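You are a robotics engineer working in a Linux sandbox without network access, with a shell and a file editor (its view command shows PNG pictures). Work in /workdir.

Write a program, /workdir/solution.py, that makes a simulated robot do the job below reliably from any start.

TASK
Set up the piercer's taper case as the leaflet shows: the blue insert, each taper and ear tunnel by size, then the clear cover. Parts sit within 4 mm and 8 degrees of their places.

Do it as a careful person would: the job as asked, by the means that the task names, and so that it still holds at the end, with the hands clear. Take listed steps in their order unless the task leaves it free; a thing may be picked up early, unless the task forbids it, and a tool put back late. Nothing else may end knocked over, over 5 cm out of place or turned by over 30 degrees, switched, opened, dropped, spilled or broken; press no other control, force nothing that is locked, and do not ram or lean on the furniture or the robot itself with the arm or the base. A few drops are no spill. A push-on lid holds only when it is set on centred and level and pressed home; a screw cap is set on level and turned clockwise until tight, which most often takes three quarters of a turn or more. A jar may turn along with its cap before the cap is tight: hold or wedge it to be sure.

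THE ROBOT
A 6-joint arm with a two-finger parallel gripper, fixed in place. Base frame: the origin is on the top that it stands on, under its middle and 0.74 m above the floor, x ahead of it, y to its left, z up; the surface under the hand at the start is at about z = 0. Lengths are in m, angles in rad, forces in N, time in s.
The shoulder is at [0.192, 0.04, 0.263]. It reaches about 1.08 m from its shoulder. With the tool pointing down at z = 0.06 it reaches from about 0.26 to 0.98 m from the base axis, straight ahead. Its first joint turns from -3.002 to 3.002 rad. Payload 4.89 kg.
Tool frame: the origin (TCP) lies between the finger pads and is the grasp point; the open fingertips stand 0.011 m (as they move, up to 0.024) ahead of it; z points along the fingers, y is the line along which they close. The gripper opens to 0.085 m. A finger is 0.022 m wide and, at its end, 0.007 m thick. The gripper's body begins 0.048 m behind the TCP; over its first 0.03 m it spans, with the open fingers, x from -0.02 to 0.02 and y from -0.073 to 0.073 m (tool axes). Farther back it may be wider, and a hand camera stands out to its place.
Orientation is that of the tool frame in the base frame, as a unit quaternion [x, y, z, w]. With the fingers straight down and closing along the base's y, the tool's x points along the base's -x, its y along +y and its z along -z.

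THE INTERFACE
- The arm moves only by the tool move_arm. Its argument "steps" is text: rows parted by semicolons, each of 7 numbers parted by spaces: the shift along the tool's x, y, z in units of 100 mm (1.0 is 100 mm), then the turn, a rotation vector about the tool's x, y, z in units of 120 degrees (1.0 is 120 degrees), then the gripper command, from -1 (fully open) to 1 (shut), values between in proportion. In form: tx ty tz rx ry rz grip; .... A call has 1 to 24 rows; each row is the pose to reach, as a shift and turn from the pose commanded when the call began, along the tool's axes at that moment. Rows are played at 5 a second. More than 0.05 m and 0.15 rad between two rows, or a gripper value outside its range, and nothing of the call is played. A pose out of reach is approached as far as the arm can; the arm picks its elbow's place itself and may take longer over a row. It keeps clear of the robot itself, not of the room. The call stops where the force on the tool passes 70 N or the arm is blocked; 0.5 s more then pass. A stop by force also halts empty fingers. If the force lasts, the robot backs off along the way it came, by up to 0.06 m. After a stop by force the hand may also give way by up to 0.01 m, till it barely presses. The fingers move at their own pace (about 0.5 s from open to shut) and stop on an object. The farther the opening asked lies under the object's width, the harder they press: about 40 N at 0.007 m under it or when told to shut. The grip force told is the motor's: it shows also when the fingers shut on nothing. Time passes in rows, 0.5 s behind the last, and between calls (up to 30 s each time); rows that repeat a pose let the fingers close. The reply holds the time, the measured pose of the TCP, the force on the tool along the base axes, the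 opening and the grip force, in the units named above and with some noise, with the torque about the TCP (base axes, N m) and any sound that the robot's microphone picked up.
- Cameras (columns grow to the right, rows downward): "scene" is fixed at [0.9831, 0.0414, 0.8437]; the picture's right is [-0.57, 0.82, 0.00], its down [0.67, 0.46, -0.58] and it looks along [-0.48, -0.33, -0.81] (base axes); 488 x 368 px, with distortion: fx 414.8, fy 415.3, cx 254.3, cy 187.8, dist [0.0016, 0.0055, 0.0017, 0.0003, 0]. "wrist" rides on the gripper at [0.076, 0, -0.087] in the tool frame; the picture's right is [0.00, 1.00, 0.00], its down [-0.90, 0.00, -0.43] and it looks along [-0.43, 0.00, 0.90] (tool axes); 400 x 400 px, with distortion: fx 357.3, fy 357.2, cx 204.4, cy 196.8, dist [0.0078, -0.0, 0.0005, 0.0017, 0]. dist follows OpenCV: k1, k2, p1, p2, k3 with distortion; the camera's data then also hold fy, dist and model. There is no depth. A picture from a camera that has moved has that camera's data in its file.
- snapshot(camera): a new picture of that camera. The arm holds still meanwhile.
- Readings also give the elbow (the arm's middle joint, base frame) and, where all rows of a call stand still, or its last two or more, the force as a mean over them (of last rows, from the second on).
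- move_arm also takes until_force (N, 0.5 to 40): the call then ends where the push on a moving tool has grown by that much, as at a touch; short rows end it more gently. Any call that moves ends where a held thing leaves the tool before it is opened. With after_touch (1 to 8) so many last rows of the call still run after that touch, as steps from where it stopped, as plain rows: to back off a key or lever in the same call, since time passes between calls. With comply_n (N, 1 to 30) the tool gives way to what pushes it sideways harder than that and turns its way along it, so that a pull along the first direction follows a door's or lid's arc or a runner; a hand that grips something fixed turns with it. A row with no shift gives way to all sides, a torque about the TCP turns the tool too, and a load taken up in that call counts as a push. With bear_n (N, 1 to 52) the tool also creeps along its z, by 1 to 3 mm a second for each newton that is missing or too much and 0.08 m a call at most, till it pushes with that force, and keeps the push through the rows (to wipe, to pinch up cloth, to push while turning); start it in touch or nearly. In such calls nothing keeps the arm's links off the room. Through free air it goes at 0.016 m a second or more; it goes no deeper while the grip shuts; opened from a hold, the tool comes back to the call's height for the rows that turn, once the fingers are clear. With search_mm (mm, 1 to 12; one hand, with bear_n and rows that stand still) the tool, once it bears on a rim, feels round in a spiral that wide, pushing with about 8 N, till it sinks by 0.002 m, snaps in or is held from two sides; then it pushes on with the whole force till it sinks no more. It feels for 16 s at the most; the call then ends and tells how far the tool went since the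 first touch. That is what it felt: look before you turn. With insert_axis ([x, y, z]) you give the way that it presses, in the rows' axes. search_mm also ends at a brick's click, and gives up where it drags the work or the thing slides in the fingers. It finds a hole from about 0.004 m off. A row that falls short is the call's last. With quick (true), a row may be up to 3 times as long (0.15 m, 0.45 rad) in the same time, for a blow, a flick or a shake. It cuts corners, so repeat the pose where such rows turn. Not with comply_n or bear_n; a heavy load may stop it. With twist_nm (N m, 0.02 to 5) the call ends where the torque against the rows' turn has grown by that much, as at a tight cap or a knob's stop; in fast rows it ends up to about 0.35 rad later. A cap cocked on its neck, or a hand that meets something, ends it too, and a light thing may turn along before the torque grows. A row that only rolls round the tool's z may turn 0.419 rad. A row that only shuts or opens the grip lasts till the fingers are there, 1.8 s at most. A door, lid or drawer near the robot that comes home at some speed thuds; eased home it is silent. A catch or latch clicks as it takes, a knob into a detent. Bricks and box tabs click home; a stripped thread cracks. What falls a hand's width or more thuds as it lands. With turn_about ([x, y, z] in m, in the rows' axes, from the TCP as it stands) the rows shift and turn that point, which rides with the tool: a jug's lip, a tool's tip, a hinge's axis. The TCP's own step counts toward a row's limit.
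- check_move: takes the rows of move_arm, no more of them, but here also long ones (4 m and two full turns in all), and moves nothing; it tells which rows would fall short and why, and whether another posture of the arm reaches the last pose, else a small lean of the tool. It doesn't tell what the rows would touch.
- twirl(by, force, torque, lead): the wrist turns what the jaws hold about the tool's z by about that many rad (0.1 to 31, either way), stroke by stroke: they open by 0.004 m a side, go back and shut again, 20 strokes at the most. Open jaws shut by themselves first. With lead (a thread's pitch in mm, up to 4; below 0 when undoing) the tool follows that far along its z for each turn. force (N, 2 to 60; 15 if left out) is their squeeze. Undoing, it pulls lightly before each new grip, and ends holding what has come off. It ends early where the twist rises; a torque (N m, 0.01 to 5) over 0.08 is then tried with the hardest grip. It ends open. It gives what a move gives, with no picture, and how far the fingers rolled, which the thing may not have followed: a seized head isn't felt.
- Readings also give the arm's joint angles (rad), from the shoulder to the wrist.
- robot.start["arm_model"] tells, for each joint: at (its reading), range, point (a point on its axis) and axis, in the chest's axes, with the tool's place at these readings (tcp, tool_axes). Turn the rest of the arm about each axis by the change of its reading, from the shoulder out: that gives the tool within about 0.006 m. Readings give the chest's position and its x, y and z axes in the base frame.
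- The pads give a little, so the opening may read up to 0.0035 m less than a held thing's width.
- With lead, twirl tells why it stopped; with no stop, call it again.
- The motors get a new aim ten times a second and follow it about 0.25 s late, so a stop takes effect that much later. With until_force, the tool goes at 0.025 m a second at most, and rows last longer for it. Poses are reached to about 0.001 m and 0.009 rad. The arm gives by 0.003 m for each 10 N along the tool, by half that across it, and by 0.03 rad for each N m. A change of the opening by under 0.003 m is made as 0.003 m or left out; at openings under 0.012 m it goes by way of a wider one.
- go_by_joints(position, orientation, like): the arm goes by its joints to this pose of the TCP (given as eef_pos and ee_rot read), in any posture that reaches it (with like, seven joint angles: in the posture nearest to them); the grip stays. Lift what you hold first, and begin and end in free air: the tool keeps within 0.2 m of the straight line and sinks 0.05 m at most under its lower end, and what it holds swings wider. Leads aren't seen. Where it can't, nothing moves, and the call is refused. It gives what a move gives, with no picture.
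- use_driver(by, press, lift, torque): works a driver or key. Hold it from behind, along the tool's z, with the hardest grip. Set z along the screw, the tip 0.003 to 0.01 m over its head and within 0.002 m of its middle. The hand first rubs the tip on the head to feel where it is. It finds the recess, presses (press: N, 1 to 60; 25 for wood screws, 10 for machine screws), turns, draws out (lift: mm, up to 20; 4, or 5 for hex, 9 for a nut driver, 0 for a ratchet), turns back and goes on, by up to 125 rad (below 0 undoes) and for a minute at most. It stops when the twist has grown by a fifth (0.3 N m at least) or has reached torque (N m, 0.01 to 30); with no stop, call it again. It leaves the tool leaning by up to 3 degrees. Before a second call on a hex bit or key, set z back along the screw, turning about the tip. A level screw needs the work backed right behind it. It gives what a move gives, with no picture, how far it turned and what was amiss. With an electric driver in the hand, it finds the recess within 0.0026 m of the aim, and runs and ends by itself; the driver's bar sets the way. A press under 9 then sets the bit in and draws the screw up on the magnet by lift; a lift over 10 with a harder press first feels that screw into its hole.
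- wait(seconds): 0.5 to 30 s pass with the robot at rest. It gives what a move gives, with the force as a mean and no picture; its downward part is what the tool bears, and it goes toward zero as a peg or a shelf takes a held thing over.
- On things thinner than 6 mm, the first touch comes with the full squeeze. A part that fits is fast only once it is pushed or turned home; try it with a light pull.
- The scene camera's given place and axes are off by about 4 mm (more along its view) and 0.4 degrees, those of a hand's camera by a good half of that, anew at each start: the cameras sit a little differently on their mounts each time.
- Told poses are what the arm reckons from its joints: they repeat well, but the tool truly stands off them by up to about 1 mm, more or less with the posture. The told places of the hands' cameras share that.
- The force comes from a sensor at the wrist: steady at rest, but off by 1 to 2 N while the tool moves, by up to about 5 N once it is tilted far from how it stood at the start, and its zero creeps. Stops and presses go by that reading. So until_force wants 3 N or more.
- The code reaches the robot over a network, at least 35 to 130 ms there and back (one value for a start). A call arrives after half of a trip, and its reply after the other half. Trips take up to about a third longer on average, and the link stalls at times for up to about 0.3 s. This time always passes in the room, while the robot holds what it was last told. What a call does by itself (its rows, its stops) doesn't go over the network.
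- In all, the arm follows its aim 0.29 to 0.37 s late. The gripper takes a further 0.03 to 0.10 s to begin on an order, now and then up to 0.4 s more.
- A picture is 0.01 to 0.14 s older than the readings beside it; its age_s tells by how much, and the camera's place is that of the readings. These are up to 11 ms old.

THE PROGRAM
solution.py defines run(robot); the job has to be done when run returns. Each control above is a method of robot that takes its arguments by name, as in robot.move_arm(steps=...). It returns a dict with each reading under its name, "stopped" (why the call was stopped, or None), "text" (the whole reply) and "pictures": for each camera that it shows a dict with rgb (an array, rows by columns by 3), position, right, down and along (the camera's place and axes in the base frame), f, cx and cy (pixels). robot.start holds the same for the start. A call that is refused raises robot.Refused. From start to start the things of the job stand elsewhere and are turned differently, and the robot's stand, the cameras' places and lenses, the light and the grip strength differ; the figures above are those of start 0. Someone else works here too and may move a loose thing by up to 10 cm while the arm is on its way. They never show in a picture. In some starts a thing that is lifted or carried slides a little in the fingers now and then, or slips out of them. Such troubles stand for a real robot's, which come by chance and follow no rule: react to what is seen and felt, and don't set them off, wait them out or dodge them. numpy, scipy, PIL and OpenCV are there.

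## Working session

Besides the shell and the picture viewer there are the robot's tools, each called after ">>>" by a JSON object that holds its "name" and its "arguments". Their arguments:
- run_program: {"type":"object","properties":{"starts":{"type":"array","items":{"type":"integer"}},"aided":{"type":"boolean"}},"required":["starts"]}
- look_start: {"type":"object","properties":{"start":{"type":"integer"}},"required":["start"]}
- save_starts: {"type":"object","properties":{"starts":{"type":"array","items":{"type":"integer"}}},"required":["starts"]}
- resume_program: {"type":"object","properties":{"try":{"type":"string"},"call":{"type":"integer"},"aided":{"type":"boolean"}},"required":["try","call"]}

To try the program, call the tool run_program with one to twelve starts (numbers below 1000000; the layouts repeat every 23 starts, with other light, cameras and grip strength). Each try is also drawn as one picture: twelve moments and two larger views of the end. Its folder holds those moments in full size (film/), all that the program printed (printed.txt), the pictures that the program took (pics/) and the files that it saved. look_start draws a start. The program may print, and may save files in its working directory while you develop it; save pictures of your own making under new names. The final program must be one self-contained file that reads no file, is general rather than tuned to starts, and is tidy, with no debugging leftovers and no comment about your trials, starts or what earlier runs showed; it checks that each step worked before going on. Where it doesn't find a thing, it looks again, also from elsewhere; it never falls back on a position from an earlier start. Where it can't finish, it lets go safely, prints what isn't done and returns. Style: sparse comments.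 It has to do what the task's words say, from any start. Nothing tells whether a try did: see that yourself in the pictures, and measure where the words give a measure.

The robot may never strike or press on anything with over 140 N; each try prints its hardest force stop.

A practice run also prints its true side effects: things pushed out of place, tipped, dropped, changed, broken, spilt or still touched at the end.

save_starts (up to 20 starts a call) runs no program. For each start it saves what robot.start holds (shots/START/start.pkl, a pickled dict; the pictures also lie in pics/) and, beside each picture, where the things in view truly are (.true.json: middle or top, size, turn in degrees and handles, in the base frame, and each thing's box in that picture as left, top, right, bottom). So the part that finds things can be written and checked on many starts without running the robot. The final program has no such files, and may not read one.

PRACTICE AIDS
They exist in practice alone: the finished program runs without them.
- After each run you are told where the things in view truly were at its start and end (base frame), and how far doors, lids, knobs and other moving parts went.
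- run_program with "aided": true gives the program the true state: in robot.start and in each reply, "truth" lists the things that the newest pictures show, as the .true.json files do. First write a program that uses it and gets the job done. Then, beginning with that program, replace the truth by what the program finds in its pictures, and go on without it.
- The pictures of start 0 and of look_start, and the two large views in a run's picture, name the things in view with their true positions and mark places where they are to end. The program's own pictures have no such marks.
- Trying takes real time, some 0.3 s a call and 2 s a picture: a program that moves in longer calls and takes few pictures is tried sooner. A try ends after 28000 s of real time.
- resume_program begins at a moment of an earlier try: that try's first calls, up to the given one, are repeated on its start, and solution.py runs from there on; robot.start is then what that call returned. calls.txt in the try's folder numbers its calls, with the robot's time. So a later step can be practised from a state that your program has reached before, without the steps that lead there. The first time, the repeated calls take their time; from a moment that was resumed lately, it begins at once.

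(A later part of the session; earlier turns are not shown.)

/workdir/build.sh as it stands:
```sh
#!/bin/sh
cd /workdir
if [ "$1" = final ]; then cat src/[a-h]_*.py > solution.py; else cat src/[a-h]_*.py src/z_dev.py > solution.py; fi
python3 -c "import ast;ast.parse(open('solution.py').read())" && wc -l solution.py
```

>>> {"name": "run_program", "arguments": {"starts": [1000,1001,1002,1003,1004,1005,1006,1007,1008,1009,1010,1011]}}

```text
start 1000: the program ran to its end; ended at 1061 s after 546 calls; force stops 0; side effects: none; picture: runs/042_start1000/film.png
truly, at the start (base frame, m): taper case middle [0.604, -0.104, 0.007], turned -75.0 degrees; taper insert middle [0.665, -0.357, 0.008], turned -163.0 degrees; taper middle [0.907, -0.219, 0.041], turned -154.0 degrees; ear tunnel middle [0.41, -0.228, 0.014], turned 180.0 degrees; taper middle [0.882, -0.295, 0.042], turned -154.0 degrees; ear tunnel middle [0.464, -0.174, 0.014], turned 180.0 degrees; taper middle [0.983, -0.247, 0.044], turned -154.0 degrees; ear tunnel middle [0.318, -0.059, 0.008], turned 77.0 degrees; taper middle [0.958, -0.195, 0.045], turned -154.0 degrees; ear tunnel middle [0.298, -0.185, 0.008], turned 36.0 degrees; taper middle [0.933, -0.271, 0.047], turned -154.0 degrees; ear tunnel middle [0.464, -0.228, 0.014], turned 180.0 degrees; taper middle [0.76, -0.207, 0.042], turned 82.0 degrees; ear tunnel middle [0.392, -0.107, 0.008], turned -122.0 degrees; case cover middle [0.369, -0.336, 0.058], turned -174.0 degrees
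truly, at the end (base frame, m): taper case middle [0.605, -0.103, 0.007], turned -75.0 degrees; taper insert middle [0.626, -0.098, 0.012], turned -75.0 degrees; taper middle [0.604, -0.013, 0.039], turned -35.0 degrees; ear tunnel middle [0.558, -0.025, 0.012], turned 87.0 degrees; taper middle [0.612, -0.043, 0.04], turned -64.0 degrees; ear tunnel middle [0.566, -0.056, 0.012], turned 151.0 degrees; taper middle [0.621, -0.076, 0.042], turned 26.0 degrees; ear tunnel middle [0.576, -0.088, 0.012], turned 52.0 degrees; taper middle [0.63, -0.109, 0.043], turned 116.0 degrees; ear tunnel middle [0.585, -0.122, 0.012], turned 66.0 degrees; taper middle [0.639, -0.146, 0.045], turned -64.0 degrees; ear tunnel middle [0.594, -0.157, 0.012], turned 110.0 degrees; taper middle [0.649, -0.181, 0.046], turned -8.0 degrees; ear tunnel middle [0.605, -0.192, 0.012], turned -88.0 degrees; case cover middle [0.605, -0.105, 0.062], turned 105.0 degrees; drip board middle [0.41, -0.201, 0.003], turned -180.0 degrees
Trying again, as the insert is no longer where it was.
The case is set up.

start 1001: the program ran to its end; ended at 1210 s after 605 calls; force stops 0; side effects: none; picture: runs/042_start1001/film.png
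truly, at the start (base frame, m): taper case middle [0.521, -0.085, 0.007], turned -106.0 degrees; taper insert middle [0.501, -0.294, 0.008], turned -171.0 degrees; taper middle [0.76, -0.251, 0.041], turned -170.0 degrees; ear tunnel middle [0.27, -0.262, 0.014], turned -19.0 degrees; taper middle [0.715, -0.317, 0.042], turned -170.0 degrees; ear tunnel middle [0.398, -0.041, 0.008], turned -96.0 degrees; taper middle [0.825, -0.298, 0.044], turned -170.0 degrees; taper middle [0.815, -0.241, 0.045], turned -170.0 degrees; ear tunnel middle [0.236, -0.284, 0.014], turned -164.0 degrees; taper middle [0.77, -0.308, 0.047], turned -170.0 degrees; ear tunnel middle [0.34, -0.253, 0.014], turned -164.0 degrees; taper middle [0.678, -0.058, 0.042], turned -126.0 degrees; ear tunnel middle [0.273, -0.069, 0.008], turned 176.0 degrees; case cover middle [0.294, -0.452, 0.058], turned -88.0 degrees; drip board middle [0.28, -0.242, 0.003], turned -164.0 degrees; drying rack middle [0.765, -0.279, 0.009], turned -170.0 degrees
truly, at the end (base frame, m): taper case middle [0.522, -0.084, 0.007], turned -107.0 degrees; taper insert middle [0.544, -0.09, 0.012], turned -107.0 degrees; taper middle [0.569, -0.006, 0.039], turned -68.0 degrees; ear tunnel middle [0.523, 0.007, 0.012], turned -35.0 degrees; taper middle [0.56, -0.036, 0.04], turned -97.0 degrees; ear tunnel middle [0.515, -0.023, 0.012], turned -20.0 degrees; taper middle [0.55, -0.07, 0.042], turned -67.0 degrees; ear tunnel middle [0.505, -0.056, 0.012], turned -174.0 degrees; taper middle [0.539, -0.103, 0.043], turned 138.0 degrees; ear tunnel middle [0.495, -0.09, 0.012], turned -127.0 degrees; taper middle [0.529, -0.137, 0.045], turned 106.0 degrees; ear tunnel middle [0.486, -0.124, 0.012], turned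 171.0 degrees; taper middle [0.519, -0.173, 0.046], turned -39.0 degrees; ear tunnel middle [0.474, -0.159, 0.012], turned 34.0 degrees; case cover middle [0.523, -0.083, 0.062], turned -106.0 degrees; drip board middle [0.28, -0.242, 0.003], turned -164.0 degrees
Trying again, as the load slipped.
Trying again, as the 12 mm ear tunnel is no longer where it was.
The case is set up.

start 1002: the program ran to its end; ended at 1183 s after 590 calls; force stops 0; side effects: none; picture: runs/042_start1002/film.png
truly, at the start (base frame, m): taper case middle [0.616, -0.19, 0.007], turned 179.0 degrees; taper insert middle [0.651, -0.339, 0.008], turned -26.0 degrees; taper middle [0.877, -0.246, 0.041], turned 167.0 degrees; ear tunnel middle [0.334, -0.199, 0.014], turned -52.0 degrees; taper middle [0.809, -0.29, 0.042], turned 167.0 degrees; ear tunnel middle [0.422, -0.174, 0.014], turned 76.0 degrees; taper middle [0.919, -0.315, 0.044], turned 167.0 degrees; ear tunnel middle [0.274, -0.279, 0.008], turned 167.0 degrees; taper middle [0.932, -0.259, 0.045], turned 167.0 degrees; ear tunnel middle [0.301, -0.184, 0.014], turned 64.0 degrees; taper middle [0.864, -0.303, 0.047], turned 167.0 degrees; ear tunnel middle [0.458, -0.204, 0.012], turned 152.0 degrees; taper middle [0.751, -0.031, 0.042], turned -7.0 degrees; ear tunnel middle [0.35, -0.127, 0.014], turned 12.0 degrees; case cover middle [0.341, -0.39, 0.058], turned -166.0 degrees; drip board middle [0.377, -0.173, 0.003], turned 165.0 degrees
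truly, at the end (base frame, m): taper case middle [0.616, -0.191, 0.007], turned 179.0 degrees; taper insert middle [0.617, -0.212, 0.012], turned 179.0 degrees; taper middle [0.704, -0.215, 0.039], turned 46.0 degrees; ear tunnel middle [0.704, -0.169, 0.012], turned 19.0 degrees; taper middle [0.672, -0.214, 0.04], turned 46.0 degrees; ear tunnel middle [0.673, -0.168, 0.012], turned 100.0 degrees; taper middle [0.639, -0.213, 0.042], turned 136.0 degrees; ear tunnel middle [0.638, -0.167, 0.012], turned 156.0 degrees; taper middle [0.603, -0.212, 0.043], turned 105.0 degrees; ear tunnel middle [0.605, -0.167, 0.012], turned 168.0 degrees; taper middle [0.567, -0.212, 0.045], turned -105.0 degrees; ear tunnel middle [0.568, -0.165, 0.012], turned -126.0 degrees; taper middle [0.53, -0.211, 0.046], turned -100.0 degrees; ear tunnel middle [0.53, -0.165, 0.012], turned 135.0 degrees; case cover middle [0.618, -0.191, 0.062], turned 178.0 degrees; drying rack middle [0.871, -0.274, 0.009], turned 167.0 degrees
Trying again, as the insert is no longer where it was.
Trying again, as the load slipped.
The case is set up.

start 1003: the program ran to its end; ended at 1026 s after 518 calls; force stops 0; side effects: none; picture: runs/042_start1003/film.png
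truly, at the start (base frame, m): taper case middle [0.579, -0.074, 0.007], turned -65.0 degrees; taper insert middle [0.551, -0.333, 0.008], turned -30.0 degrees; taper middle [0.842, -0.175, 0.041], turned 177.0 degrees; ear tunnel middle [0.339, -0.242, 0.014], turned -169.0 degrees; taper middle [0.783, -0.229, 0.042], turned 177.0 degrees; ear tunnel middle [0.435, -0.036, 0.008], turned -107.0 degrees; taper middle [0.894, -0.236, 0.044], turned 177.0 degrees; ear tunnel middle [0.265, -0.061, 0.008], turned -115.0 degrees; taper middle [0.898, -0.178, 0.045], turned 177.0 degrees; ear tunnel middle [0.286, -0.253, 0.014], turned -169.0 degrees; taper middle [0.838, -0.232, 0.047], turned 177.0 degrees; ear tunnel middle [0.403, -0.229, 0.014], turned 144.0 degrees; taper middle [0.74, -0.073, 0.042], turned -96.0 degrees; ear tunnel middle [0.357, -0.02, 0.008], turned 37.0 degrees; case cover middle [0.267, -0.399, 0.058], turned 179.0 degrees
truly, at the end (base frame, m): taper case middle [0.58, -0.074, 0.007], turned -65.0 degrees; taper insert middle [0.6, -0.065, 0.012], turned -65.0 degrees; taper middle [0.562, 0.014, 0.039], turned -98.0 degrees; ear tunnel middle [0.52, -0.004, 0.012], turned -174.0 degrees; taper middle [0.576, -0.015, 0.04], turned -98.0 degrees; ear tunnel middle [0.534, -0.034, 0.012], turned -126.0 degrees; taper middle [0.59, -0.045, 0.042], turned -99.0 degrees; ear tunnel middle [0.548, -0.064, 0.012], turned 141.0 degrees; taper middle [0.604, -0.076, 0.043], turned -98.0 degrees; ear tunnel middle [0.563, -0.096, 0.012], turned -149.0 degrees; taper middle [0.62, -0.109, 0.045], turned -99.0 degrees; ear tunnel middle [0.578, -0.128, 0.012], turned 111.0 degrees; taper middle [0.637, -0.142, 0.046], turned -11.0 degrees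; ear tunnel middle [0.595, -0.162, 0.012], turned 67.0 degrees; case cover middle [0.58, -0.075, 0.062], turned 115.0 degrees; drying rack middle [0.84, -0.203, 0.009], turned 177.0 degrees
The case is set up.

start 1004: the program ran to its end; ended at 1296 s after 692 calls; force stops 0; side effects: wj taper gold on the floor; picture: runs/042_start1004/film.png
truly, at the start (base frame, m): taper case middle [0.616, -0.164, 0.007], turned 92.0 degrees; taper insert middle [0.646, -0.329, 0.008], turned 0.0 degrees; taper middle [0.932, -0.19, 0.041], turned 177.0 degrees; ear tunnel middle [0.509, -0.282, 0.008], turned 39.0 degrees; taper middle [0.873, -0.244, 0.042], turned 177.0 degrees; ear tunnel middle [0.497, -0.163, 0.01], turned -23.0 degrees; taper middle [0.984, -0.251, 0.044], turned 177.0 degrees; ear tunnel middle [0.31, -0.299, 0.008], turned 54.0 degrees; taper middle [0.988, -0.193, 0.045], turned 177.0 degrees; ear tunnel middle [0.385, -0.255, 0.014], turned -94.0 degrees; taper middle [0.928, -0.248, 0.047], turned 177.0 degrees; ear tunnel middle [0.473, -0.211, 0.014], turned -58.0 degrees; taper middle [0.843, -0.126, 0.042], turned 117.0 degrees; ear tunnel middle [0.41, -0.146, 0.012], turned 113.0 degrees; case cover middle [0.443, -0.464, 0.058], turned 93.0 degrees
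truly, at the end (base frame, m): taper case middle [0.615, -0.163, 0.007], turned 92.0 degrees; taper insert middle [0.594, -0.164, 0.012], turned 92.0 degrees; taper middle [0.599, -0.252, 0.039], turned 59.0 degrees; ear tunnel middle [0.509, -0.282, 0.008], turned 39.0 degrees; taper middle [0.596, -0.22, 0.04], turned -106.0 degrees; ear tunnel middle [0.497, -0.163, 0.01], turned -23.0 degrees; taper middle [0.595, -0.186, 0.042], turned 74.0 degrees; ear tunnel middle [0.31, -0.299, 0.008], turned 54.0 degrees; ear tunnel middle [0.385, -0.255, 0.014], turned -94.0 degrees; taper middle [0.592, -0.116, 0.045], turned -96.0 degrees; ear tunnel middle [0.473, -0.211, 0.014], turned -58.0 degrees; taper middle [0.59, -0.078, 0.046], turned -151.0 degrees; ear tunnel middle [0.41, -0.146, 0.012], turned 113.0 degrees; case cover middle [0.443, -0.464, 0.058], turned 93.0 degrees; drip board middle [0.411, -0.206, 0.003], turned -174.0 degrees; twine reel middle [0.29, -0.56, 0.03], turned 130.0 degrees
Trying again, as the load slipped.
Trying again, as the load slipped.
Trying again, as the 16 mm taper was not found.
Trying again, as the 16 mm taper was not found.
Trying again, as the 16 mm taper was not found.
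Stopped: the 16 mm taper could not be put in.
Not in place: 16 mm taper, 10 mm ear tunnel, 12 mm ear tunnel, 14 mm ear tunnel, 16 mm ear tunnel, 18 mm ear tunnel, 20 mm ear tunnel, cover

start 1005: the program ran to its end; ended at 1131 s after 593 calls; force stops 0; side effects: none; picture: runs/042_start1005/film.png
truly, at the start (base frame, m): taper case middle [0.564, -0.111, 0.007], turned -89.0 degrees; taper insert middle [0.585, -0.341, 0.008], turned 168.0 degrees; taper middle [0.858, -0.296, 0.041], turned 157.0 degrees; ear tunnel middle [0.35, -0.189, 0.014], turned 76.0 degrees; taper middle [0.784, -0.327, 0.042], turned 157.0 degrees; ear tunnel middle [0.383, -0.079, 0.007], turned 0.0 degrees; taper middle [0.887, -0.371, 0.044], turned 157.0 degrees; ear tunnel middle [0.306, -0.272, 0.008], turned -12.0 degrees; taper middle [0.909, -0.318, 0.045], turned 157.0 degrees; ear tunnel middle [0.288, -0.161, 0.014], turned 46.0 degrees; taper middle [0.835, -0.349, 0.047], turned 157.0 degrees; ear tunnel middle [0.415, -0.177, 0.014], turned 176.0 degrees; taper middle [0.733, -0.122, 0.042], turned 28.0 degrees; ear tunnel middle [0.351, -0.088, 0.013], turned -149.0 degrees; case cover middle [0.309, -0.367, 0.058], turned 1.0 degrees; drip board middle [0.363, -0.146, 0.003], turned 176.0 degrees
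truly, at the end (base frame, m): taper case middle [0.564, -0.113, 0.007], turned -88.0 degrees; taper insert middle [0.586, -0.112, 0.012], turned -88.0 degrees; taper middle [0.583, -0.024, 0.039], turned -125.0 degrees; ear tunnel middle [0.538, -0.025, 0.012], turned 46.0 degrees; taper middle [0.585, -0.057, 0.04], turned 69.0 degrees; ear tunnel middle [0.539, -0.058, 0.012], turned 155.0 degrees; taper middle [0.586, -0.091, 0.042], turned 55.0 degrees; ear tunnel middle [0.54, -0.091, 0.012], turned 48.0 degrees; taper middle [0.587, -0.124, 0.043], turned 69.0 degrees; ear tunnel middle [0.541, -0.126, 0.012], turned -33.0 degrees; taper middle [0.587, -0.161, 0.045], turned 53.0 degrees; ear tunnel middle [0.542, -0.162, 0.012], turned -156.0 degrees; taper middle [0.59, -0.198, 0.046], turned 119.0 degrees; ear tunnel middle [0.542, -0.199, 0.012], turned -13.0 degrees; case cover middle [0.565, -0.114, 0.062], turned -88.0 degrees; drip board middle [0.363, -0.146, 0.003], turned 176.0 degrees
The case is set up.

start 1006: the program ran to its end; ended at 1086 s after 556 calls; force stops 0; side effects: none; picture: runs/042_start1006/film.png
truly, at the start (base frame, m): taper case middle [0.646, -0.21, 0.007], turned 171.0 degrees; taper insert middle [0.641, -0.356, 0.008], turned -177.0 degrees; taper middle [0.923, -0.178, 0.041], turned 148.0 degrees; ear tunnel middle [0.41, -0.228, 0.014], turned -180.0 degrees; taper middle [0.845, -0.197, 0.042], turned 148.0 degrees; ear tunnel middle [0.47, -0.092, 0.008], turned -87.0 degrees; taper middle [0.939, -0.257, 0.044], turned 148.0 degrees; ear tunnel middle [0.353, -0.058, 0.008], turned -98.0 degrees; taper middle [0.97, -0.208, 0.045], turned 148.0 degrees; ear tunnel middle [0.301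, -0.175, 0.008], turned 57.0 degrees; taper middle [0.892, -0.227, 0.047], turned 148.0 degrees; ear tunnel middle [0.463, -0.262, 0.011], turned -122.0 degrees; taper middle [0.857, -0.131, 0.048], turned 23.0 degrees; ear tunnel middle [0.393, -0.034, 0.008], turned 21.0 degrees; case cover middle [0.399, -0.403, 0.058], turned 178.0 degrees; drip board middle [0.41, -0.201, 0.003], turned -180.0 degrees
truly, at the end (base frame, m): taper case middle [0.642, -0.21, 0.007], turned 171.0 degrees; taper insert middle [0.639, -0.232, 0.012], turned 171.0 degrees; taper middle [0.726, -0.245, 0.039], turned -146.0 degrees; ear tunnel middle [0.733, -0.2, 0.012], turned 9.0 degrees; taper middle [0.695, -0.24, 0.04], turned 34.0 degrees; ear tunnel middle [0.701, -0.194, 0.012], turned -80.0 degrees; taper middle [0.661, -0.236, 0.042], turned 124.0 degrees; ear tunnel middle [0.668, -0.19, 0.012], turned -32.0 degrees; taper middle [0.627, -0.23, 0.043], turned 110.0 degrees; ear tunnel middle [0.633, -0.185, 0.012], turned 162.0 degrees; taper middle [0.591, -0.224, 0.045], turned 65.0 degrees; ear tunnel middle [0.598, -0.179, 0.012], turned -62.0 degrees; taper middle [0.554, -0.219, 0.046], turned -61.0 degrees; ear tunnel middle [0.561, -0.174, 0.012], turned 63.0 degrees; case cover middle [0.641, -0.209, 0.062], turned 171.0 degrees; drying rack middle [0.908, -0.202, 0.009], turned 148.0 degrees
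Trying again, as the 18 mm ear tunnel is no longer where it was.
The case is set up.

start 1007: the program ran to its end; ended at 1209 s after 629 calls; force stops 0; side effects: none; picture: runs/042_start1007/film.png
truly, at the start (base frame, m): taper case middle [0.709, -0.142, 0.007], turned 1.0 degrees; taper insert middle [0.687, -0.3, 0.008], turned -176.0 degrees; taper middle [0.944, -0.213, 0.041], turned 179.0 degrees; ear tunnel middle [0.562, -0.201, 0.008], turned 158.0 degrees; taper middle [0.887, -0.27, 0.042], turned 179.0 degrees; ear tunnel middle [0.533, -0.272, 0.008], turned -163.0 degrees; taper middle [0.999, -0.272, 0.044], turned 179.0 degrees; ear tunnel middle [0.34, -0.066, 0.008], turned 20.0 degrees; taper middle [1.0, -0.214, 0.045], turned 179.0 degrees; ear tunnel middle [0.379, -0.197, 0.011], turned 19.0 degrees; taper middle [0.943, -0.271, 0.047], turned 179.0 degrees; ear tunnel middle [0.47, -0.199, 0.011], turned -171.0 degrees; taper middle [0.926, -0.112, 0.042], turned -3.0 degrees; ear tunnel middle [0.403, -0.146, 0.014], turned -121.0 degrees; case cover middle [0.421, -0.386, 0.058], turned -13.0 degrees; drip board middle [0.421, -0.138, 0.003], turned 178.0 degrees
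truly, at the end (base frame, m): taper case middle [0.708, -0.141, 0.007], turned 2.0 degrees; taper insert middle [0.707, -0.12, 0.012], turned 2.0 degrees; taper middle [0.619, -0.123, 0.039], turned -61.0 degrees; ear tunnel middle [0.621, -0.167, 0.012], turned -81.0 degrees; taper middle [0.652, -0.121, 0.04], turned -134.0 degrees; ear tunnel middle [0.653, -0.167, 0.012], turned -171.0 degrees; taper middle [0.685, -0.12, 0.042], turned -13.0 degrees; ear tunnel middle [0.687, -0.165, 0.012], turned -73.0 degrees; taper middle [0.72, -0.119, 0.043], turned 30.0 degrees; ear tunnel middle [0.722, -0.165, 0.012], turned -133.0 degrees; taper middle [0.756, -0.118, 0.045], turned -15.0 degrees; ear tunnel middle [0.757, -0.163, 0.012], turned -10.0 degrees; taper middle [0.793, -0.118, 0.046], turned 89.0 degrees; ear tunnel middle [0.795, -0.162, 0.012], turned -85.0 degrees; case cover middle [0.707, -0.141, 0.062], turned 2.0 degrees; drying rack middle [0.943, -0.242, 0.009], turned 179.0 degrees
Trying again, as the 14 mm ear tunnel is no longer where it was.
The case is set up.

start 1008: the program ran to its end; ended at 1019 s after 521 calls; force stops 0; side effects: none; picture: runs/042_start1008/film.png
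truly, at the start (base frame, m): taper case middle [0.648, -0.152, 0.007], turned -60.0 degrees; taper insert middle [0.621, -0.341, 0.008], turned -177.0 degrees; taper middle [0.883, -0.207, 0.041], turned 171.0 degrees; ear tunnel middle [0.413, -0.256, 0.014], turned 179.0 degrees; taper middle [0.818, -0.255, 0.042], turned 171.0 degrees; ear tunnel middle [0.501, -0.16, 0.008], turned -110.0 degrees; taper middle [0.929, -0.273, 0.044], turned 171.0 degrees; ear tunnel middle [0.385, -0.127, 0.008], turned -158.0 degrees; taper middle [0.938, -0.216, 0.045], turned 171.0 degrees; ear tunnel middle [0.39, -0.261, 0.014], turned 46.0 degrees; taper middle [0.874, -0.264, 0.047], turned 171.0 degrees; ear tunnel middle [0.504, -0.231, 0.008], turned -107.0 degrees; taper middle [0.878, -0.135, 0.042], turned -74.0 degrees; ear tunnel middle [0.473, -0.106, 0.008], turned 64.0 degrees; case cover middle [0.349, -0.354, 0.058], turned 179.0 degrees; drip board middle [0.413, -0.229, 0.003], turned 179.0 degrees
truly, at the end (base frame, m): taper case middle [0.649, -0.152, 0.007], turned -60.0 degrees; taper insert middle [0.669, -0.142, 0.012], turned -60.0 degrees; taper middle [0.625, -0.066, 0.039], turned -97.0 degrees; ear tunnel middle [0.584, -0.089, 0.012], turned -73.0 degrees; taper middle [0.641, -0.094, 0.04], turned -99.0 degrees; ear tunnel middle [0.6, -0.116, 0.012], turned 25.0 degrees; taper middle [0.658, -0.123, 0.042], turned 81.0 degrees; ear tunnel middle [0.617, -0.145, 0.012], turned 148.0 degrees; taper middle [0.675, -0.153, 0.043], turned -98.0 degrees; ear tunnel middle [0.635, -0.175, 0.012], turned 131.0 degrees; taper middle [0.693, -0.184, 0.045], turned -99.0 degrees; ear tunnel middle [0.653, -0.207, 0.012], turned -109.0 degrees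; taper middle [0.712, -0.216, 0.046], turned -164.0 degrees; ear tunnel middle [0.672, -0.239, 0.012], turned 99.0 degrees; case cover middle [0.65, -0.154, 0.062], turned 120.0 degrees; drying rack middle [0.878, -0.236, 0.009], turned 171.0 degrees
The case is set up.

start 1009: the program ran to its end; ended at 1492 s after 806 calls; force stops 0; side effects: wj taper pink on the floor; picture: runs/042_start1009/film.png
truly, at the start (base frame, m): taper case middle [0.497, -0.137, 0.007], turned -83.0 degrees; taper insert middle [0.493, -0.33, 0.008], turned 169.0 degrees; taper middle [0.802, -0.242, 0.041], turned 143.0 degrees; ear tunnel middle [0.198, -0.279, 0.014], turned -167.0 degrees; taper middle [0.722, -0.255, 0.042], turned 143.0 degrees; ear tunnel middle [0.366, -0.132, 0.008], turned -16.0 degrees; taper middle [0.811, -0.322, 0.044], turned 143.0 degrees; ear tunnel middle [0.174, -0.218, 0.011], turned -1.0 degrees; taper middle [0.847, -0.276, 0.045], turned 143.0 degrees; ear tunnel middle [0.136, -0.287, 0.008], turned 145.0 degrees; taper middle [0.767, -0.288, 0.047], turned 143.0 degrees; ear tunnel middle [0.304, -0.255, 0.014], turned -94.0 degrees; taper middle [0.6, -0.034, 0.042], turned 64.0 degrees; ear tunnel middle [0.251, -0.194, 0.012], turned -156.0 degrees; case cover middle [0.248, -0.42, 0.058], turned -179.0 degrees; leaflet middle [0.684, -0.494, 0.133], turned -176.0 degrees
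truly, at the end (base frame, m): taper case middle [0.5, -0.138, 0.007], turned -81.0 degrees; taper insert middle [0.522, -0.134, 0.012], turned -81.0 degrees; ear tunnel middle [0.198, -0.279, 0.014], turned -167.0 degrees; ear tunnel middle [0.136, -0.287, 0.008], turned 145.0 degrees; taper middle [1.004, 0.143, -0.73], turned -137.0 degrees; ear tunnel middle [0.304, -0.255, 0.014], turned -94.0 degrees; taper middle [0.535, -0.22, 0.046], turned 66.0 degrees; case cover middle [0.248, -0.42, 0.058], turned -179.0 degrees
Trying again, as the load slipped.
Trying again, as the load slipped.
Trying again, as the 18 mm taper was not gripped.
Trying again, as the 18 mm taper was not gripped.
Trying again, as the 18 mm taper was not gripped.
Trying again, as the 18 mm taper was not gripped.
Trying again, as the load slipped.
Trying again, as the 18 mm taper was not found.
Trying again, as the 18 mm taper was not found.
Stopped: the 18 mm taper could not be put in.
Not in place: 18 mm taper, 10 mm ear tunnel, 12 mm ear tunnel, 14 mm ear tunnel, 16 mm ear tunnel, 18 mm ear tunnel, 20 mm ear tunnel, cover

start 1010: the program ran to its end; ended at 1080 s after 562 calls; force stops 0; side effects: none; picture: runs/042_start1010/film.png
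truly, at the start (base frame, m): taper case middle [0.609, -0.231, 0.007], turned -179.0 degrees; taper insert middle [0.595, -0.347, 0.008], turned -5.0 degrees; taper middle [0.874, -0.278, 0.041], turned 144.0 degrees; ear tunnel middle [0.38, -0.254, 0.014], turned 51.0 degrees; taper middle [0.795, -0.292, 0.042], turned 144.0 degrees; ear tunnel middle [0.585, -0.009, 0.008], turned -115.0 degrees; taper middle [0.885, -0.358, 0.044], turned 144.0 degrees; ear tunnel middle [0.32, -0.138, 0.008], turned -2.0 degrees; taper middle [0.919, -0.312, 0.045], turned 144.0 degrees; ear tunnel middle [0.213, -0.254, 0.008], turned 110.0 degrees; taper middle [0.84, -0.325, 0.047], turned 144.0 degrees; ear tunnel middle [0.417, -0.271, 0.014], turned -1.0 degrees; taper middle [0.662, -0.024, 0.042], turned -75.0 degrees; ear tunnel middle [0.451, -0.055, 0.008], turned -163.0 degrees; case cover middle [0.32, -0.363, 0.058], turned -178.0 degrees; drip board middle [0.354, -0.22, 0.003], turned 179.0 degrees
truly, at the end (base frame, m): taper case middle [0.607, -0.232, 0.007], turned -179.0 degrees; taper insert middle [0.608, -0.254, 0.012], turned -180.0 degrees; taper middle [0.696, -0.253, 0.039], turned 55.0 degrees; ear tunnel middle [0.694, -0.207, 0.012], turned 15.0 degrees; taper middle [0.663, -0.254, 0.04], turned -125.0 degrees; ear tunnel middle [0.663, -0.208, 0.012], turned -138.0 degrees; taper middle [0.629, -0.255, 0.042], turned -124.0 degrees; ear tunnel middle [0.629, -0.208, 0.012], turned -52.0 degrees; taper middle [0.594, -0.255, 0.043], turned 20.0 degrees; ear tunnel middle [0.594, -0.208, 0.012], turned 116.0 degrees; taper middle [0.559, -0.255, 0.045], turned -126.0 degrees; ear tunnel middle [0.558, -0.209, 0.012], turned -1.0 degrees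; taper middle [0.521, -0.255, 0.046], turned 14.0 degrees; ear tunnel middle [0.521, -0.209, 0.012], turned -126.0 degrees; case cover middle [0.606, -0.232, 0.062], turned 1.0 degrees; drying rack middle [0.857, -0.302, 0.009], turned 144.0 degrees
Trying again, as the load slipped.
Trying again, as the load slipped.
The case is set up.

start 1011: the program ran to its end; ended at 1298 s after 625 calls; force stops 0; side effects: none; picture: runs/042_start1011/film.png
truly, at the start (base frame, m): taper case middle [0.684, -0.134, 0.007], turned 45.0 degrees; taper insert middle [0.692, -0.335, 0.008], turned 13.0 degrees; taper middle [0.923, -0.269, 0.041], turned -167.0 degrees; ear tunnel middle [0.46, -0.228, 0.014], turned -180.0 degrees; taper middle [0.882, -0.338, 0.042], turned -167.0 degrees; ear tunnel middle [0.499, -0.119, 0.008], turned -110.0 degrees; taper middle [0.991, -0.313, 0.044], turned -167.0 degrees; ear tunnel middle [0.412, -0.062, 0.008], turned 17.0 degrees; taper middle [0.978, -0.256, 0.045], turned -167.0 degrees; ear tunnel middle [0.386, -0.229, 0.014], turned -164.0 degrees; taper middle [0.936, -0.325, 0.047], turned -167.0 degrees; ear tunnel middle [0.514, -0.228, 0.014], turned -180.0 degrees; taper middle [0.864, -0.091, 0.042], turned 83.0 degrees; ear tunnel middle [0.513, -0.057, 0.008], turned 8.0 degrees; case cover middle [0.424, -0.334, 0.058], turned 178.0 degrees; drip board middle [0.46, -0.201, 0.003], turned -180.0 degrees
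truly, at the end (base frame, m): taper case middle [0.683, -0.135, 0.007], turned 45.0 degrees; taper insert middle [0.668, -0.12, 0.012], turned 45.0 degrees; taper middle [0.605, -0.182, 0.039], turned -169.0 degrees; ear tunnel middle [0.638, -0.214, 0.012], turned 30.0 degrees; taper middle [0.628, -0.16, 0.04], turned -107.0 degrees; ear tunnel middle [0.66, -0.192, 0.012], turned 176.0 degrees; taper middle [0.652, -0.136, 0.042], turned -147.0 degrees; ear tunnel middle [0.684, -0.168, 0.012], turned -35.0 degrees; taper middle [0.677, -0.11, 0.043], turned -125.0 degrees; ear tunnel middle [0.709, -0.143, 0.012], turned 50.0 degrees; taper middle [0.702, -0.085, 0.045], turned 103.0 degrees; ear tunnel middle [0.734, -0.118, 0.012], turned 48.0 degrees; taper middle [0.728, -0.059, 0.046], turned 128.0 degrees; ear tunnel middle [0.761, -0.091, 0.012], turned 13.0 degrees; case cover middle [0.682, -0.136, 0.062], turned -135.0 degrees; drying rack middle [0.93, -0.297, 0.009], turned -167.0 degrees
Trying again, as the load slipped.
Trying again, as the load slipped.
The case is set up.
```

View /workdir/runs/042_start1009/film.png

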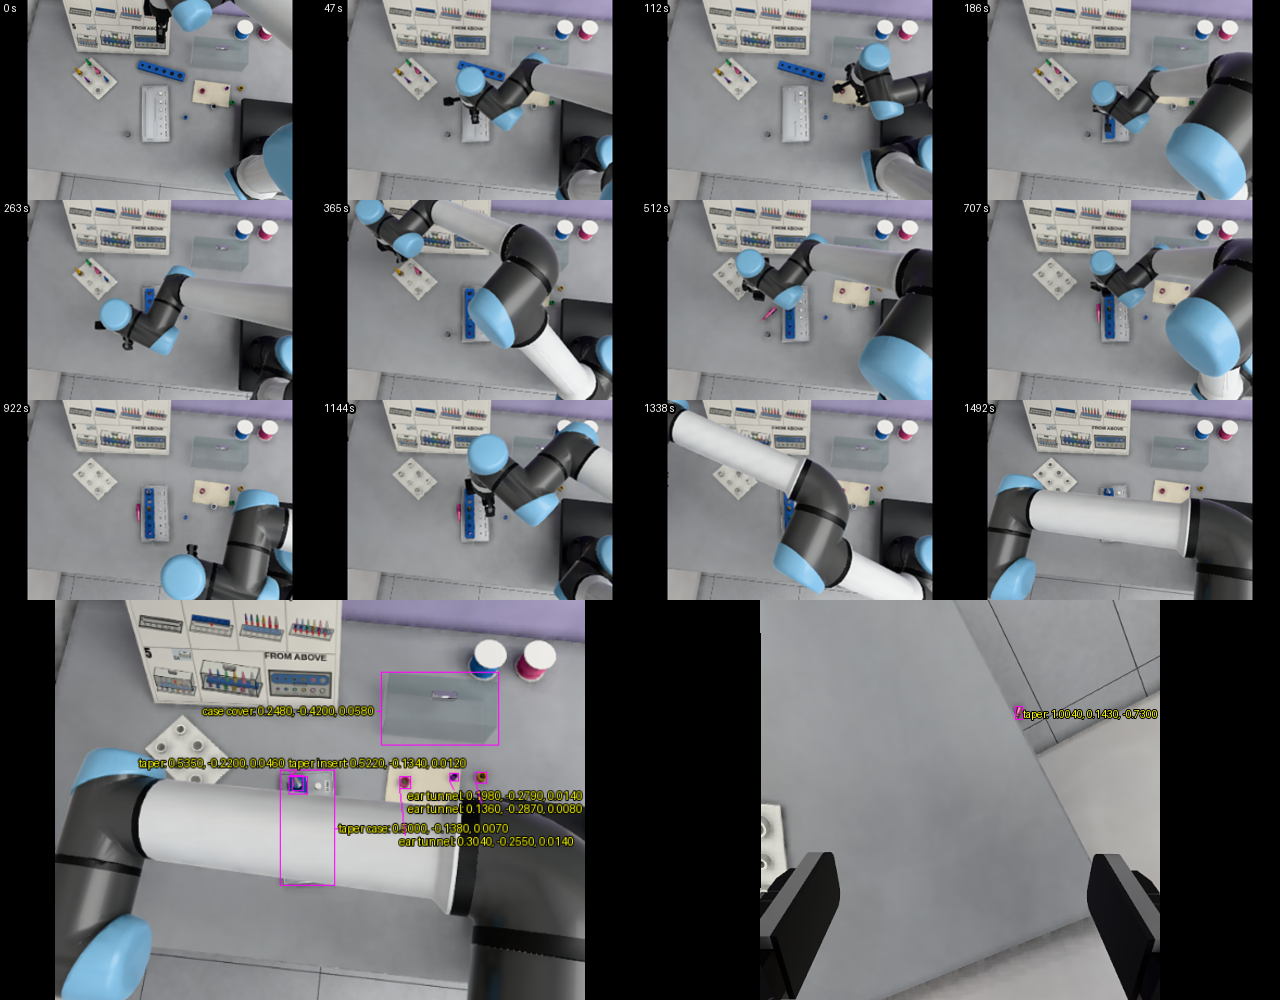

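```bash
cd /workdir && ls runs/042_start1009 && ls runs/042_start1009/pics | wc -l && ./build.sh
```

```text
calls.txt
film
film.png
pics
printed.txt
solution.py
666
1707 solution.py
```

>>> {"name": "run_program", "arguments": {"starts": [1004,1009], "aided": true}}

```text
start 1004: the program ran to its end; ended at 1257 s after 521 calls; force stops 0; side effects: none; picture: runs/043_start1004/film.png
truly, at the start (base frame, m): taper case middle [0.616, -0.164, 0.007], turned 92.0 degrees; taper insert middle [0.646, -0.329, 0.008], turned 0.0 degrees; taper middle [0.932, -0.19, 0.041], turned 177.0 degrees; ear tunnel middle [0.509, -0.282, 0.008], turned 39.0 degrees; taper middle [0.873, -0.244, 0.042], turned 177.0 degrees; ear tunnel middle [0.497, -0.163, 0.01], turned -23.0 degrees; taper middle [0.984, -0.251, 0.044], turned 177.0 degrees; ear tunnel middle [0.31, -0.299, 0.008], turned 54.0 degrees; taper middle [0.988, -0.193, 0.045], turned 177.0 degrees; ear tunnel middle [0.385, -0.255, 0.014], turned -94.0 degrees; taper middle [0.928, -0.248, 0.047], turned 177.0 degrees; ear tunnel middle [0.473, -0.211, 0.014], turned -58.0 degrees; taper middle [0.843, -0.126, 0.042], turned 117.0 degrees; ear tunnel middle [0.41, -0.146, 0.012], turned 113.0 degrees; case cover middle [0.443, -0.464, 0.058], turned 93.0 degrees
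truly, at the end (base frame, m): taper case middle [0.616, -0.164, 0.007], turned 92.0 degrees; taper insert middle [0.594, -0.165, 0.012], turned 92.0 degrees; taper middle [0.597, -0.253, 0.039], turned -121.0 degrees; ear tunnel middle [0.509, -0.282, 0.008], turned 39.0 degrees; taper middle [0.628, -0.195, 0.011], turned 4.0 degrees; ear tunnel middle [0.497, -0.163, 0.01], turned -23.0 degrees; taper middle [0.595, -0.186, 0.042], turned 75.0 degrees; ear tunnel middle [0.31, -0.299, 0.008], turned 54.0 degrees; taper middle [0.594, -0.152, 0.043], turned -139.0 degrees; taper middle [0.592, -0.116, 0.045], turned -91.0 degrees; ear tunnel middle [0.473, -0.211, 0.014], turned -58.0 degrees; taper middle [0.59, -0.079, 0.046], turned -151.0 degrees; ear tunnel middle [0.41, -0.146, 0.012], turned 113.0 degrees; case cover middle [0.443, -0.464, 0.058], turned 93.0 degrees; drip board middle [0.411, -0.206, 0.003], turned -174.0 degrees; drying rack middle [0.93, -0.219, 0.009], turned 177.0 degrees
Trying again, as the load slipped.
Trying again, as something is in the way.
Trying again, as something is in the way.
Trying again, as something is in the way.
Trying again, as the load slipped.
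Trying again, as something is in the way.
Trying again, as something is in the way.
Trying again, as something is in the way.
Trying again, as something is in the way.
Trying again, as something is in the way.
Trying again, as something is in the way.
Trying again, as something is in the way.
Trying again, as something is in the way.
Trying again, as something is in the way.
Trying again, as something is in the way.
Trying again, as something is in the way.
Trying again, as something is in the way.
Stopped: the 12 mm taper could not be put in.
Not in place: 12 mm taper, 10 mm ear tunnel, 12 mm ear tunnel, 14 mm ear tunnel, 16 mm ear tunnel, 18 mm ear tunnel, 20 mm ear tunnel, cover

start 1009: the program ran to its end; ended at 1162 s after 601 calls; force stops 0; side effects: none; picture: runs/043_start1009/film.png
truly, at the start (base frame, m): taper case middle [0.497, -0.137, 0.007], turned -83.0 degrees; taper insert middle [0.493, -0.33, 0.008], turned 169.0 degrees; taper middle [0.802, -0.242, 0.041], turned 143.0 degrees; ear tunnel middle [0.198, -0.279, 0.014], turned -167.0 degrees; taper middle [0.722, -0.255, 0.042], turned 143.0 degrees; ear tunnel middle [0.366, -0.132, 0.008], turned -16.0 degrees; taper middle [0.811, -0.322, 0.044], turned 143.0 degrees; ear tunnel middle [0.174, -0.218, 0.011], turned -1.0 degrees; taper middle [0.847, -0.276, 0.045], turned 143.0 degrees; ear tunnel middle [0.136, -0.287, 0.008], turned 145.0 degrees; taper middle [0.767, -0.288, 0.047], turned 143.0 degrees; ear tunnel middle [0.304, -0.255, 0.014], turned -94.0 degrees; taper middle [0.6, -0.034, 0.042], turned 64.0 degrees; ear tunnel middle [0.251, -0.194, 0.012], turned -156.0 degrees; case cover middle [0.248, -0.42, 0.058], turned -179.0 degrees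; leaflet middle [0.684, -0.494, 0.133], turned -176.0 degrees
truly, at the end (base frame, m): taper case middle [0.497, -0.137, 0.007], turned -82.0 degrees; taper insert middle [0.519, -0.134, 0.012], turned -83.0 degrees; taper middle [0.508, -0.047, 0.039], turned -136.0 degrees; ear tunnel middle [0.462, -0.053, 0.012], turned 170.0 degrees; taper middle [0.512, -0.08, 0.04], turned -135.0 degrees; ear tunnel middle [0.466, -0.085, 0.012], turned -55.0 degrees; taper middle [0.516, -0.112, 0.042], turned -135.0 degrees; ear tunnel middle [0.471, -0.118, 0.012], turned 163.0 degrees; taper middle [0.521, -0.147, 0.043], turned -43.0 degrees; ear tunnel middle [0.476, -0.152, 0.012], turned 11.0 degrees; taper middle [0.526, -0.183, 0.045], turned 45.0 degrees; ear tunnel middle [0.48, -0.188, 0.012], turned -101.0 degrees; taper middle [0.531, -0.22, 0.046], turned 146.0 degrees; ear tunnel middle [0.485, -0.225, 0.012], turned 149.0 degrees; case cover middle [0.498, -0.138, 0.062], turned 97.0 degrees; leaflet middle [0.684, -0.494, 0.133], turned -176.0 degrees
Trying again, as the load slipped.
The case is set up.
```

```bash
cd /workdir && grep -n -E "install 12 mm taper|12 mm taper|TROUBLE|STOP|chose|SOUND" runs/043_start1004/log.txt | sed -n 8,75p | cut -c1-200
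```

```text
80:[132]  located 12 mm taper (872.8,-244.1,43.4) tilt 0 err [ 0.8 -0.1  1.4] true tilt 0
82:[134]  pick 12 mm taper t=274.5 cpu=39
83:[134]   chose (872.8,-244.2,48.8) yaw 0 lean 0 gap 32.5
84:[137]   track 12 mm taper True q 0.55 (872.4,-244.4,43.4) tilt 0 err [ 0.4 -0.4  1.4] true tilt 0
86:[140]  place 12 mm taper t=288.1 cpu=39
87:[140]   chose (596.8,-221.4,45.7) yaw -88 lean -0 gap 12.2
89:[143]   STOP stopped in row 6: the held thing left the tool; the commanded pose is now the measured one | [] F [0.1, -0.2, -0.3] T [0.04, 0.02, -0.01]
90:[143]   TROUBLE in place : the load slipped w 0.0 at [ 596.9 -221.4  121.6]
91:[144] TRUTH 12 mm taper moved [0.63, -0.188, 0.018] -> [0.628, -0.194, 0.011] tilt 90
94:[145] install 12 mm taper t=297.1 cpu=39
95:[151]   settle 12 mm taper q 0.13 (588.7,-226.7,40.1) tilt 0 err [-39.3 -32.7  29.1] true tilt 90
96:[157]  search 12 mm taper q 0.73 (628.7,-194.7,10.9) tilt 89 err [ 0.7 -0.7 -0.1] true tilt 90 cpu=43
97:[163]   settle 12 mm taper q 0.77 (628.3,-194.3,11.2) tilt 90 err [ 0.3 -0.3  0.2] true tilt 90
98:[163]  located 12 mm taper (628.3,-194.3,11.2) tilt 90 err [ 0.3 -0.3  0.2] true tilt 90
100:[165]  pick 12 mm taper t=340.0 cpu=43
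101:[165]   chose nothing
102:[165]   chose nothing
103:[165]   chose nothing
104:[165]   chose (629.0,-203.9,33.0) yaw -86 lean 30 gap -2.9
105:[168]   track 12 mm taper True q 0.64 (628.7,-194.2,11.2) tilt 90 err [ 0.7 -0.2  0.2] true tilt 90
107:[170]   TROUBLE in pick : something is in the way w 18.7 at [ 629.5 -203.7   45.5]
108:[170] install 12 mm taper t=360.1 cpu=51
109:[177]   settle 12 mm taper q 0.74 (628.5,-194.4,11.1) tilt 90 err [ 0.5 -0.4  0.1] true tilt 90
110:[177]  located 12 mm taper (628.5,-194.4,11.1) tilt 90 err [ 0.5 -0.4  0.1] true tilt 90
112:[179]  pick 12 mm taper t=377.6 cpu=52
113:[179]   chose nothing
114:[179]   chose nothing
115:[179]   chose nothing
116:[179]   chose (628.9,-199.9,32.8) yaw -86 lean 30 gap -2.9
117:[182]   track 12 mm taper True q 0.64 (628.4,-194.5,11.1) tilt 90 err [ 0.4 -0.5  0.1] true tilt 90
119:[184]   TROUBLE in pick : something is in the way w 18.7 at [ 629.1 -199.7   45.5]
120:[184] install 12 mm taper t=397.2 cpu=60
121:[191]   settle 12 mm taper q 0.74 (628.4,-194.3,11.0) tilt 89 err [ 0.4 -0.3  0. ] true tilt 90
122:[191]  located 12 mm taper (628.4,-194.3,11.0) tilt 89 err [ 0.4 -0.3  0. ] true tilt 90
124:[193]  pick 12 mm taper t=414.1 cpu=60
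125:[193]   chose nothing
126:[193]   chose nothing
127:[193]   chose nothing
128:[193]   chose (628.8,-199.8,32.6) yaw -86 lean 30 gap -3.0
129:[196]   track 12 mm taper True q 0.65 (628.4,-194.1,11.0) tilt 89 err [ 0.4 -0.1  0. ] true tilt 90
131:[198]   TROUBLE in pick : something is in the way w 18.5 at [ 628.9 -199.5   45.5]
137:[207]   chose (981.7,-251.8,49.5) yaw 15 lean 15 gap 8.8
141:[213]   chose (595.3,-183.8,48.0) yaw -88 lean 15 gap 35.5
157:[240]   chose (986.0,-193.1,49.0) yaw 0 lean 10 gap 27.8
161:[246]   chose (594.1,-149.8,46.4) yaw -88 lean 10 gap 18.3
163:[248]   TROUBLE in place : the load slipped w 4.8 at [ 811.9 -173.9  121.8]
164:[248] chose (758.1,-158.9,42.4) yaw -30 lean 10 gap 30.9
174:[261]   chose (756.6,-158.7,41.4) yaw -195 lean 0 gap 31.1
178:[267]   chose (593.9,-152.6,45.9) yaw -113 lean -0 gap 6.9
194:[291]   chose (928.7,-247.7,47.4) yaw -180 lean 0 gap 37.2
198:[297]   chose (592.6,-116.1,45.8) yaw -88 lean -0 gap 16.0
214:[322]   chose (843.4,-125.9,41.3) yaw -180 lean 0 gap 28.0
218:[328]   chose (591.1,-78.8,45.5) yaw -88 lean -0 gap 17.0
229:[344] install 12 mm taper t=732.0 cpu=77
230:[350]   settle 12 mm taper q 0.77 (628.4,-194.5,11.2) tilt 90 err [0.4 0.5 0.2] true tilt 90
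231:[350]  located 12 mm taper (628.4,-194.5,11.2) tilt 90 err [0.4 0.5 0.2] true tilt 90
233:[352]  pick 12 mm taper t=745.6 cpu=78
234:[352]   chose nothing
235:[352]   chose nothing
236:[352]   chose nothing
237:[352]   chose (629.2,-206.6,30.7) yaw -86 lean 0 gap -2.9
238:[355]   track 12 mm taper True q 0.62 (628.3,-194.4,11.2) tilt 90 err [0.3 0.6 0.2] true tilt 90
240:[357]   TROUBLE in pick : something is in the way w 19.2 at [ 629.3 -206.2   43.4]
241:[357] install 12 mm taper t=767.5 cpu=88
242:[364]   settle 12 mm taper q 0.77 (628.4,-194.5,11.1) tilt 90 err [0.4 0.5 0.1] true tilt 90
243:[364]  located 12 mm taper (628.4,-194.5,11.1) tilt 90 err [0.4 0.5 0.1] true tilt 90
245:[366]  pick 12 mm taper t=784.8 cpu=89
246:[366]   chose nothing
```

```bash
cd /workdir && grep -h -B3 -A6 "the load slipped w [1-9]" runs/0[234]*/log.txt | cut -c1-220 | head -90; echo; grep -h "STOP" runs/04*/log.txt | cut -c1-230 | sed 's/^\[[0-9]*\] *//' | cut -c1-120 | sort | uniq -c | sort -rn | head
```

```text
[366]  place 16 mm ear tunnel t=753.2 cpu=59
[366]   chose (636.0,-182.9,30.3) yaw -134 lean 10 gap 2.3
[366]   way (2, 'level 105')
[367]   TROUBLE in place : the load slipped w 18.6 at [ 323.3 -176.1  131.7]
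[367] chose (598.2,-59.0,26.3) yaw -30 lean 10 gap 14.9
[367] way (2, 'level 55')
[368] TRUTH 20 mm ear tunnel moved [0.393, -0.035, 0.008] -> [0.394, -0.025, 0.008] tilt 0
[368] STOP stopped in row 7: the held thing left the tool; the commanded pose is now the measured one | [] F [-0.5, 0.2, 0.2] T [-0.06, -0.07, -0.03]
[368] SOUND ['heard: thud']
[368] TROUBLE in set_down : the load slipped w 0.0 at [ 392.3 -146.1  131.5]
--
[158]  place 14 mm taper t=324.4 cpu=41
[158]   chose (658.1,-123.7,46.1) yaw 121 lean 5 gap 17.7
[158]   way (2, 'level 105')
[159]   TROUBLE in place : the load slipped w 6.8 at [ 910.7 -264.1  147.5]
[159] chose (578.9,-299.4,42.1) yaw -30 lean 5 gap 31.0
[159] way (2, 'level 105')
[164] feel 4 off [ 0.6 -0.4 46.4] mrad [-0.1 -4.9  0.8] F [0.7, 0.4, 0.6] T [-0.1, 0.03, 0.01]
[165] opening 14.0 -> 14.1 0.1
[166] released
[166] install 14 mm taper t=342.8 cpu=41
--
[465]  TRUTH case moved [0.582, -0.072, 0.007] -> [0.579, -0.072, 0.007] tilt 0
[465]  TRUTH insert moved [0.602, -0.063, 0.012] -> [0.599, -0.063, 0.012] tilt 0
[465]  TRUTH 10 mm taper moved [0.566, 0.017, 0.039] -> [0.559, 0.016, 0.039] tilt 6
[465]  TROUBLE in set_down : the load slipped w 11.9 at [512.8 -57.6 107.5]
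[465] FAILED the load slipped
[465] chose (541.4,-300.0,22.9) yaw 0 lean -54 gap 10.3
[465] way (2, 'level 80')
[470] feel 4 off [0.  0.4 2.4] mrad [-3.6 -4.7 -1.8] F [0.5, 0.7, -0.1] T [-0.06, 0.19, 0.13]
[471] TRUTH 12 mm taper moved [0.52, -0.299, 0.04] -> [0.515, -0.299, 0.036] tilt 0
[471] opening 17.9 -> 17.5 0.0
--
[1400]   opening 0.0 -> 19.2 40.3
[1400]  chose (624.1,-93.9,22.1) yaw -30 lean -57 gap 10.0
[1400]  way (2, 'level 55')
[1401]  TROUBLE in set_down : the load slipped w 17.7 at [ 587.5 -191.9   90.2]
[1401] FAILED the load slipped
[1401] chose (627.8,-80.0,22.1) yaw 0 lean -57 gap 10.0
[1401] way (2, 'level 55')
[1404] STOP stopped in row 7: the held thing left the tool; the commanded pose is now the measured one | [] F [0.0, 0.5, -0.8] T [-0.05, 0.09, 0.01]
[1404] TROUBLE in set_down : the load slipped w 0.0 at [623.  -93.5  93.6]
[1404] FAILED the load slipped
--
[121]  place 12 mm taper t=245.4 cpu=33
[121]   chose (595.9,-219.3,45.7) yaw -87 lean 0 gap 12.8
[121]   way (2, 'level 80')
[123]   TROUBLE in place : the load slipped w 4.9 at [ 702.8 -228.5  122.2]
[123] chose (579.9,-359.9,41.7) yaw -30 lean 0 gap 28.1
[123] way (2, 'level 80')
[126] feel 4 off [ 0.7  0.  52.4] mrad [ 2.3 -2.8 -1.6] F [-0.1, 0.1, 1.7] T [-0.04, -0.06, 0.03]
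[127] opening 14.0 -> 14.0 0.1
[128] released
[128] install 12 mm taper t=261.4 cpu=33
--
[208]  place 16 mm taper t=432.7 cpu=38
[208]   chose (592.4,-148.2,47.6) yaw -87 lean 10 gap 18.0
[208]   way (2, 'level 80')
[209]   TROUBLE in place : the load slipped w 9.5 at [ 941.2 -187.3  122.9]
[209] chose (758.0,-158.9,43.6) yaw -30 lean 10 gap 32.1
[209] way (2, 'level 80')
[212] feel 4 off [ 0.4 -0.2 36.5] mrad [ 5.4  2.7 -0. ] F [0.8, -0.7, 1.8] T [0.1, 0.11, 0.04]
[213] opening 15.5 -> 15.7 0.1
[214] released
[214] install 16 mm taper t=447.3 cpu=38
--
[153]  place 14 mm taper t=311.5 cpu=36
[153]   chose (640.0,-170.7,47.7) yaw -95 lean 20 gap 17.2
[153]   way (2, 'level 105')
[154]   TROUBLE in place : the load slipped w 11.2 at [ 982.3 -241.5  148.8]
[154] chose (560.0,-315.5,43.7) yaw -90 lean 20 gap 31.2
[154] way (2, 'level 105')
[159] feel 4 off [ 0.4 -0.5 25.4] mrad [ 4.2 -2.8 -0.7] F [0.9, -0.8, 1.4] T [0.14, 0.06, 0.01]
[160] opening 17.2 -> 17.2 0.1
[161] released
[161] install 14 mm taper t=331.9 cpu=36
--
[70]   hold slid 0.0 [-0.1 -0.  29.6] lean -0.2 w 38.0 (599.3,-179.2,62.5) yaw 179.8 tilt 0.4 err [ 0.3 -0.2 -0.5] true yaw -180.0 tilt 1
[70]   track case True q 0.80 (600.0,-156.7,7.0) yaw 179.7 tilt 0.0 err [ 0.   0.3 -0. ] true yaw -180.0 tilt 0
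[71]   STOP stopped in row 4: the held thing left the tool; the commanded pose is now the measured one | [] F [-0.1, 0.0, -0.2] T [0.0, 0.0, 0.02]
[71]   TROUBLE in feel : the load slipped w 1.6 at [ 600.1 -178.9   73.6]
[72] opening 14.0 -> 14.0 0.0
[73] released
[73] install insert t=150.5 cpu=42
[79]   settle insert q 0.79 (599.8,-179.2,11.5) yaw 179.8 tilt 0.0 err [-0.2 -0.2 -0.5] true yaw -180.0 tilt 0
[79]  located insert (599.8,-179.2,11.5) yaw 179.8 tilt 0.0 err [-0.2 -0.2 -0.5] true yaw -180.0 tilt 0
[81]  track cover True q 0.61 (277.1,-350.0,59.4) yaw 174.8 tilt 0.8 err [-0.9  0.   1.4] true yaw -5.0 tilt 0
--
[246]  place 16 mm taper t=539.5 cpu=72
[246]   chose (594.1,-149.8,46.4) yaw -88 lean 10 gap 18.3

      1 STOP stopped in row 7: the held thing left the tool; the commanded pose is now the measured one | [] F [0.2, 1.3, 0.4] T
      1 STOP stopped in row 7: the held thing left the tool; the commanded pose is now the measured one | [] F [-0.5, 0.2, 0.2] 
      1 STOP stopped in row 7: the held thing left the tool; the commanded pose is now the measured one | [] F [-0.3, -0.3, 0.7]
      1 STOP stopped in row 7: the held thing left the tool; the commanded pose is now the measured one | [] F [-0.2, 0.5, 0.0] 
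      1 STOP stopped in row 6: the held thing left the tool; the commanded pose is now the measured one | [] F [0.2, 0.5, -0.3] 
      1 STOP stopped in row 6: the held thing left the tool; the commanded pose is now the measured one | [] F [0.1, -0.2, -0.3]
      1 STOP stopped in row 6: the held thing left the tool; the commanded pose is now the measured one | [] F [-0.6, -0.4, 0.3]
      1 STOP stopped in row 5: the held thing left the tool; the commanded pose is now the measured one | [] F [0.3, -0.7, -0.6]
      1 STOP stopped in row 5: the held thing left the tool; the commanded pose is now the measured one | [] F [0.2, 0.3, -0.3] 
      1 STOP stopped in row 5: the held thing left the tool; the commanded pose is now the measured one | [] F [0.1, -0.1, -0.2]
```

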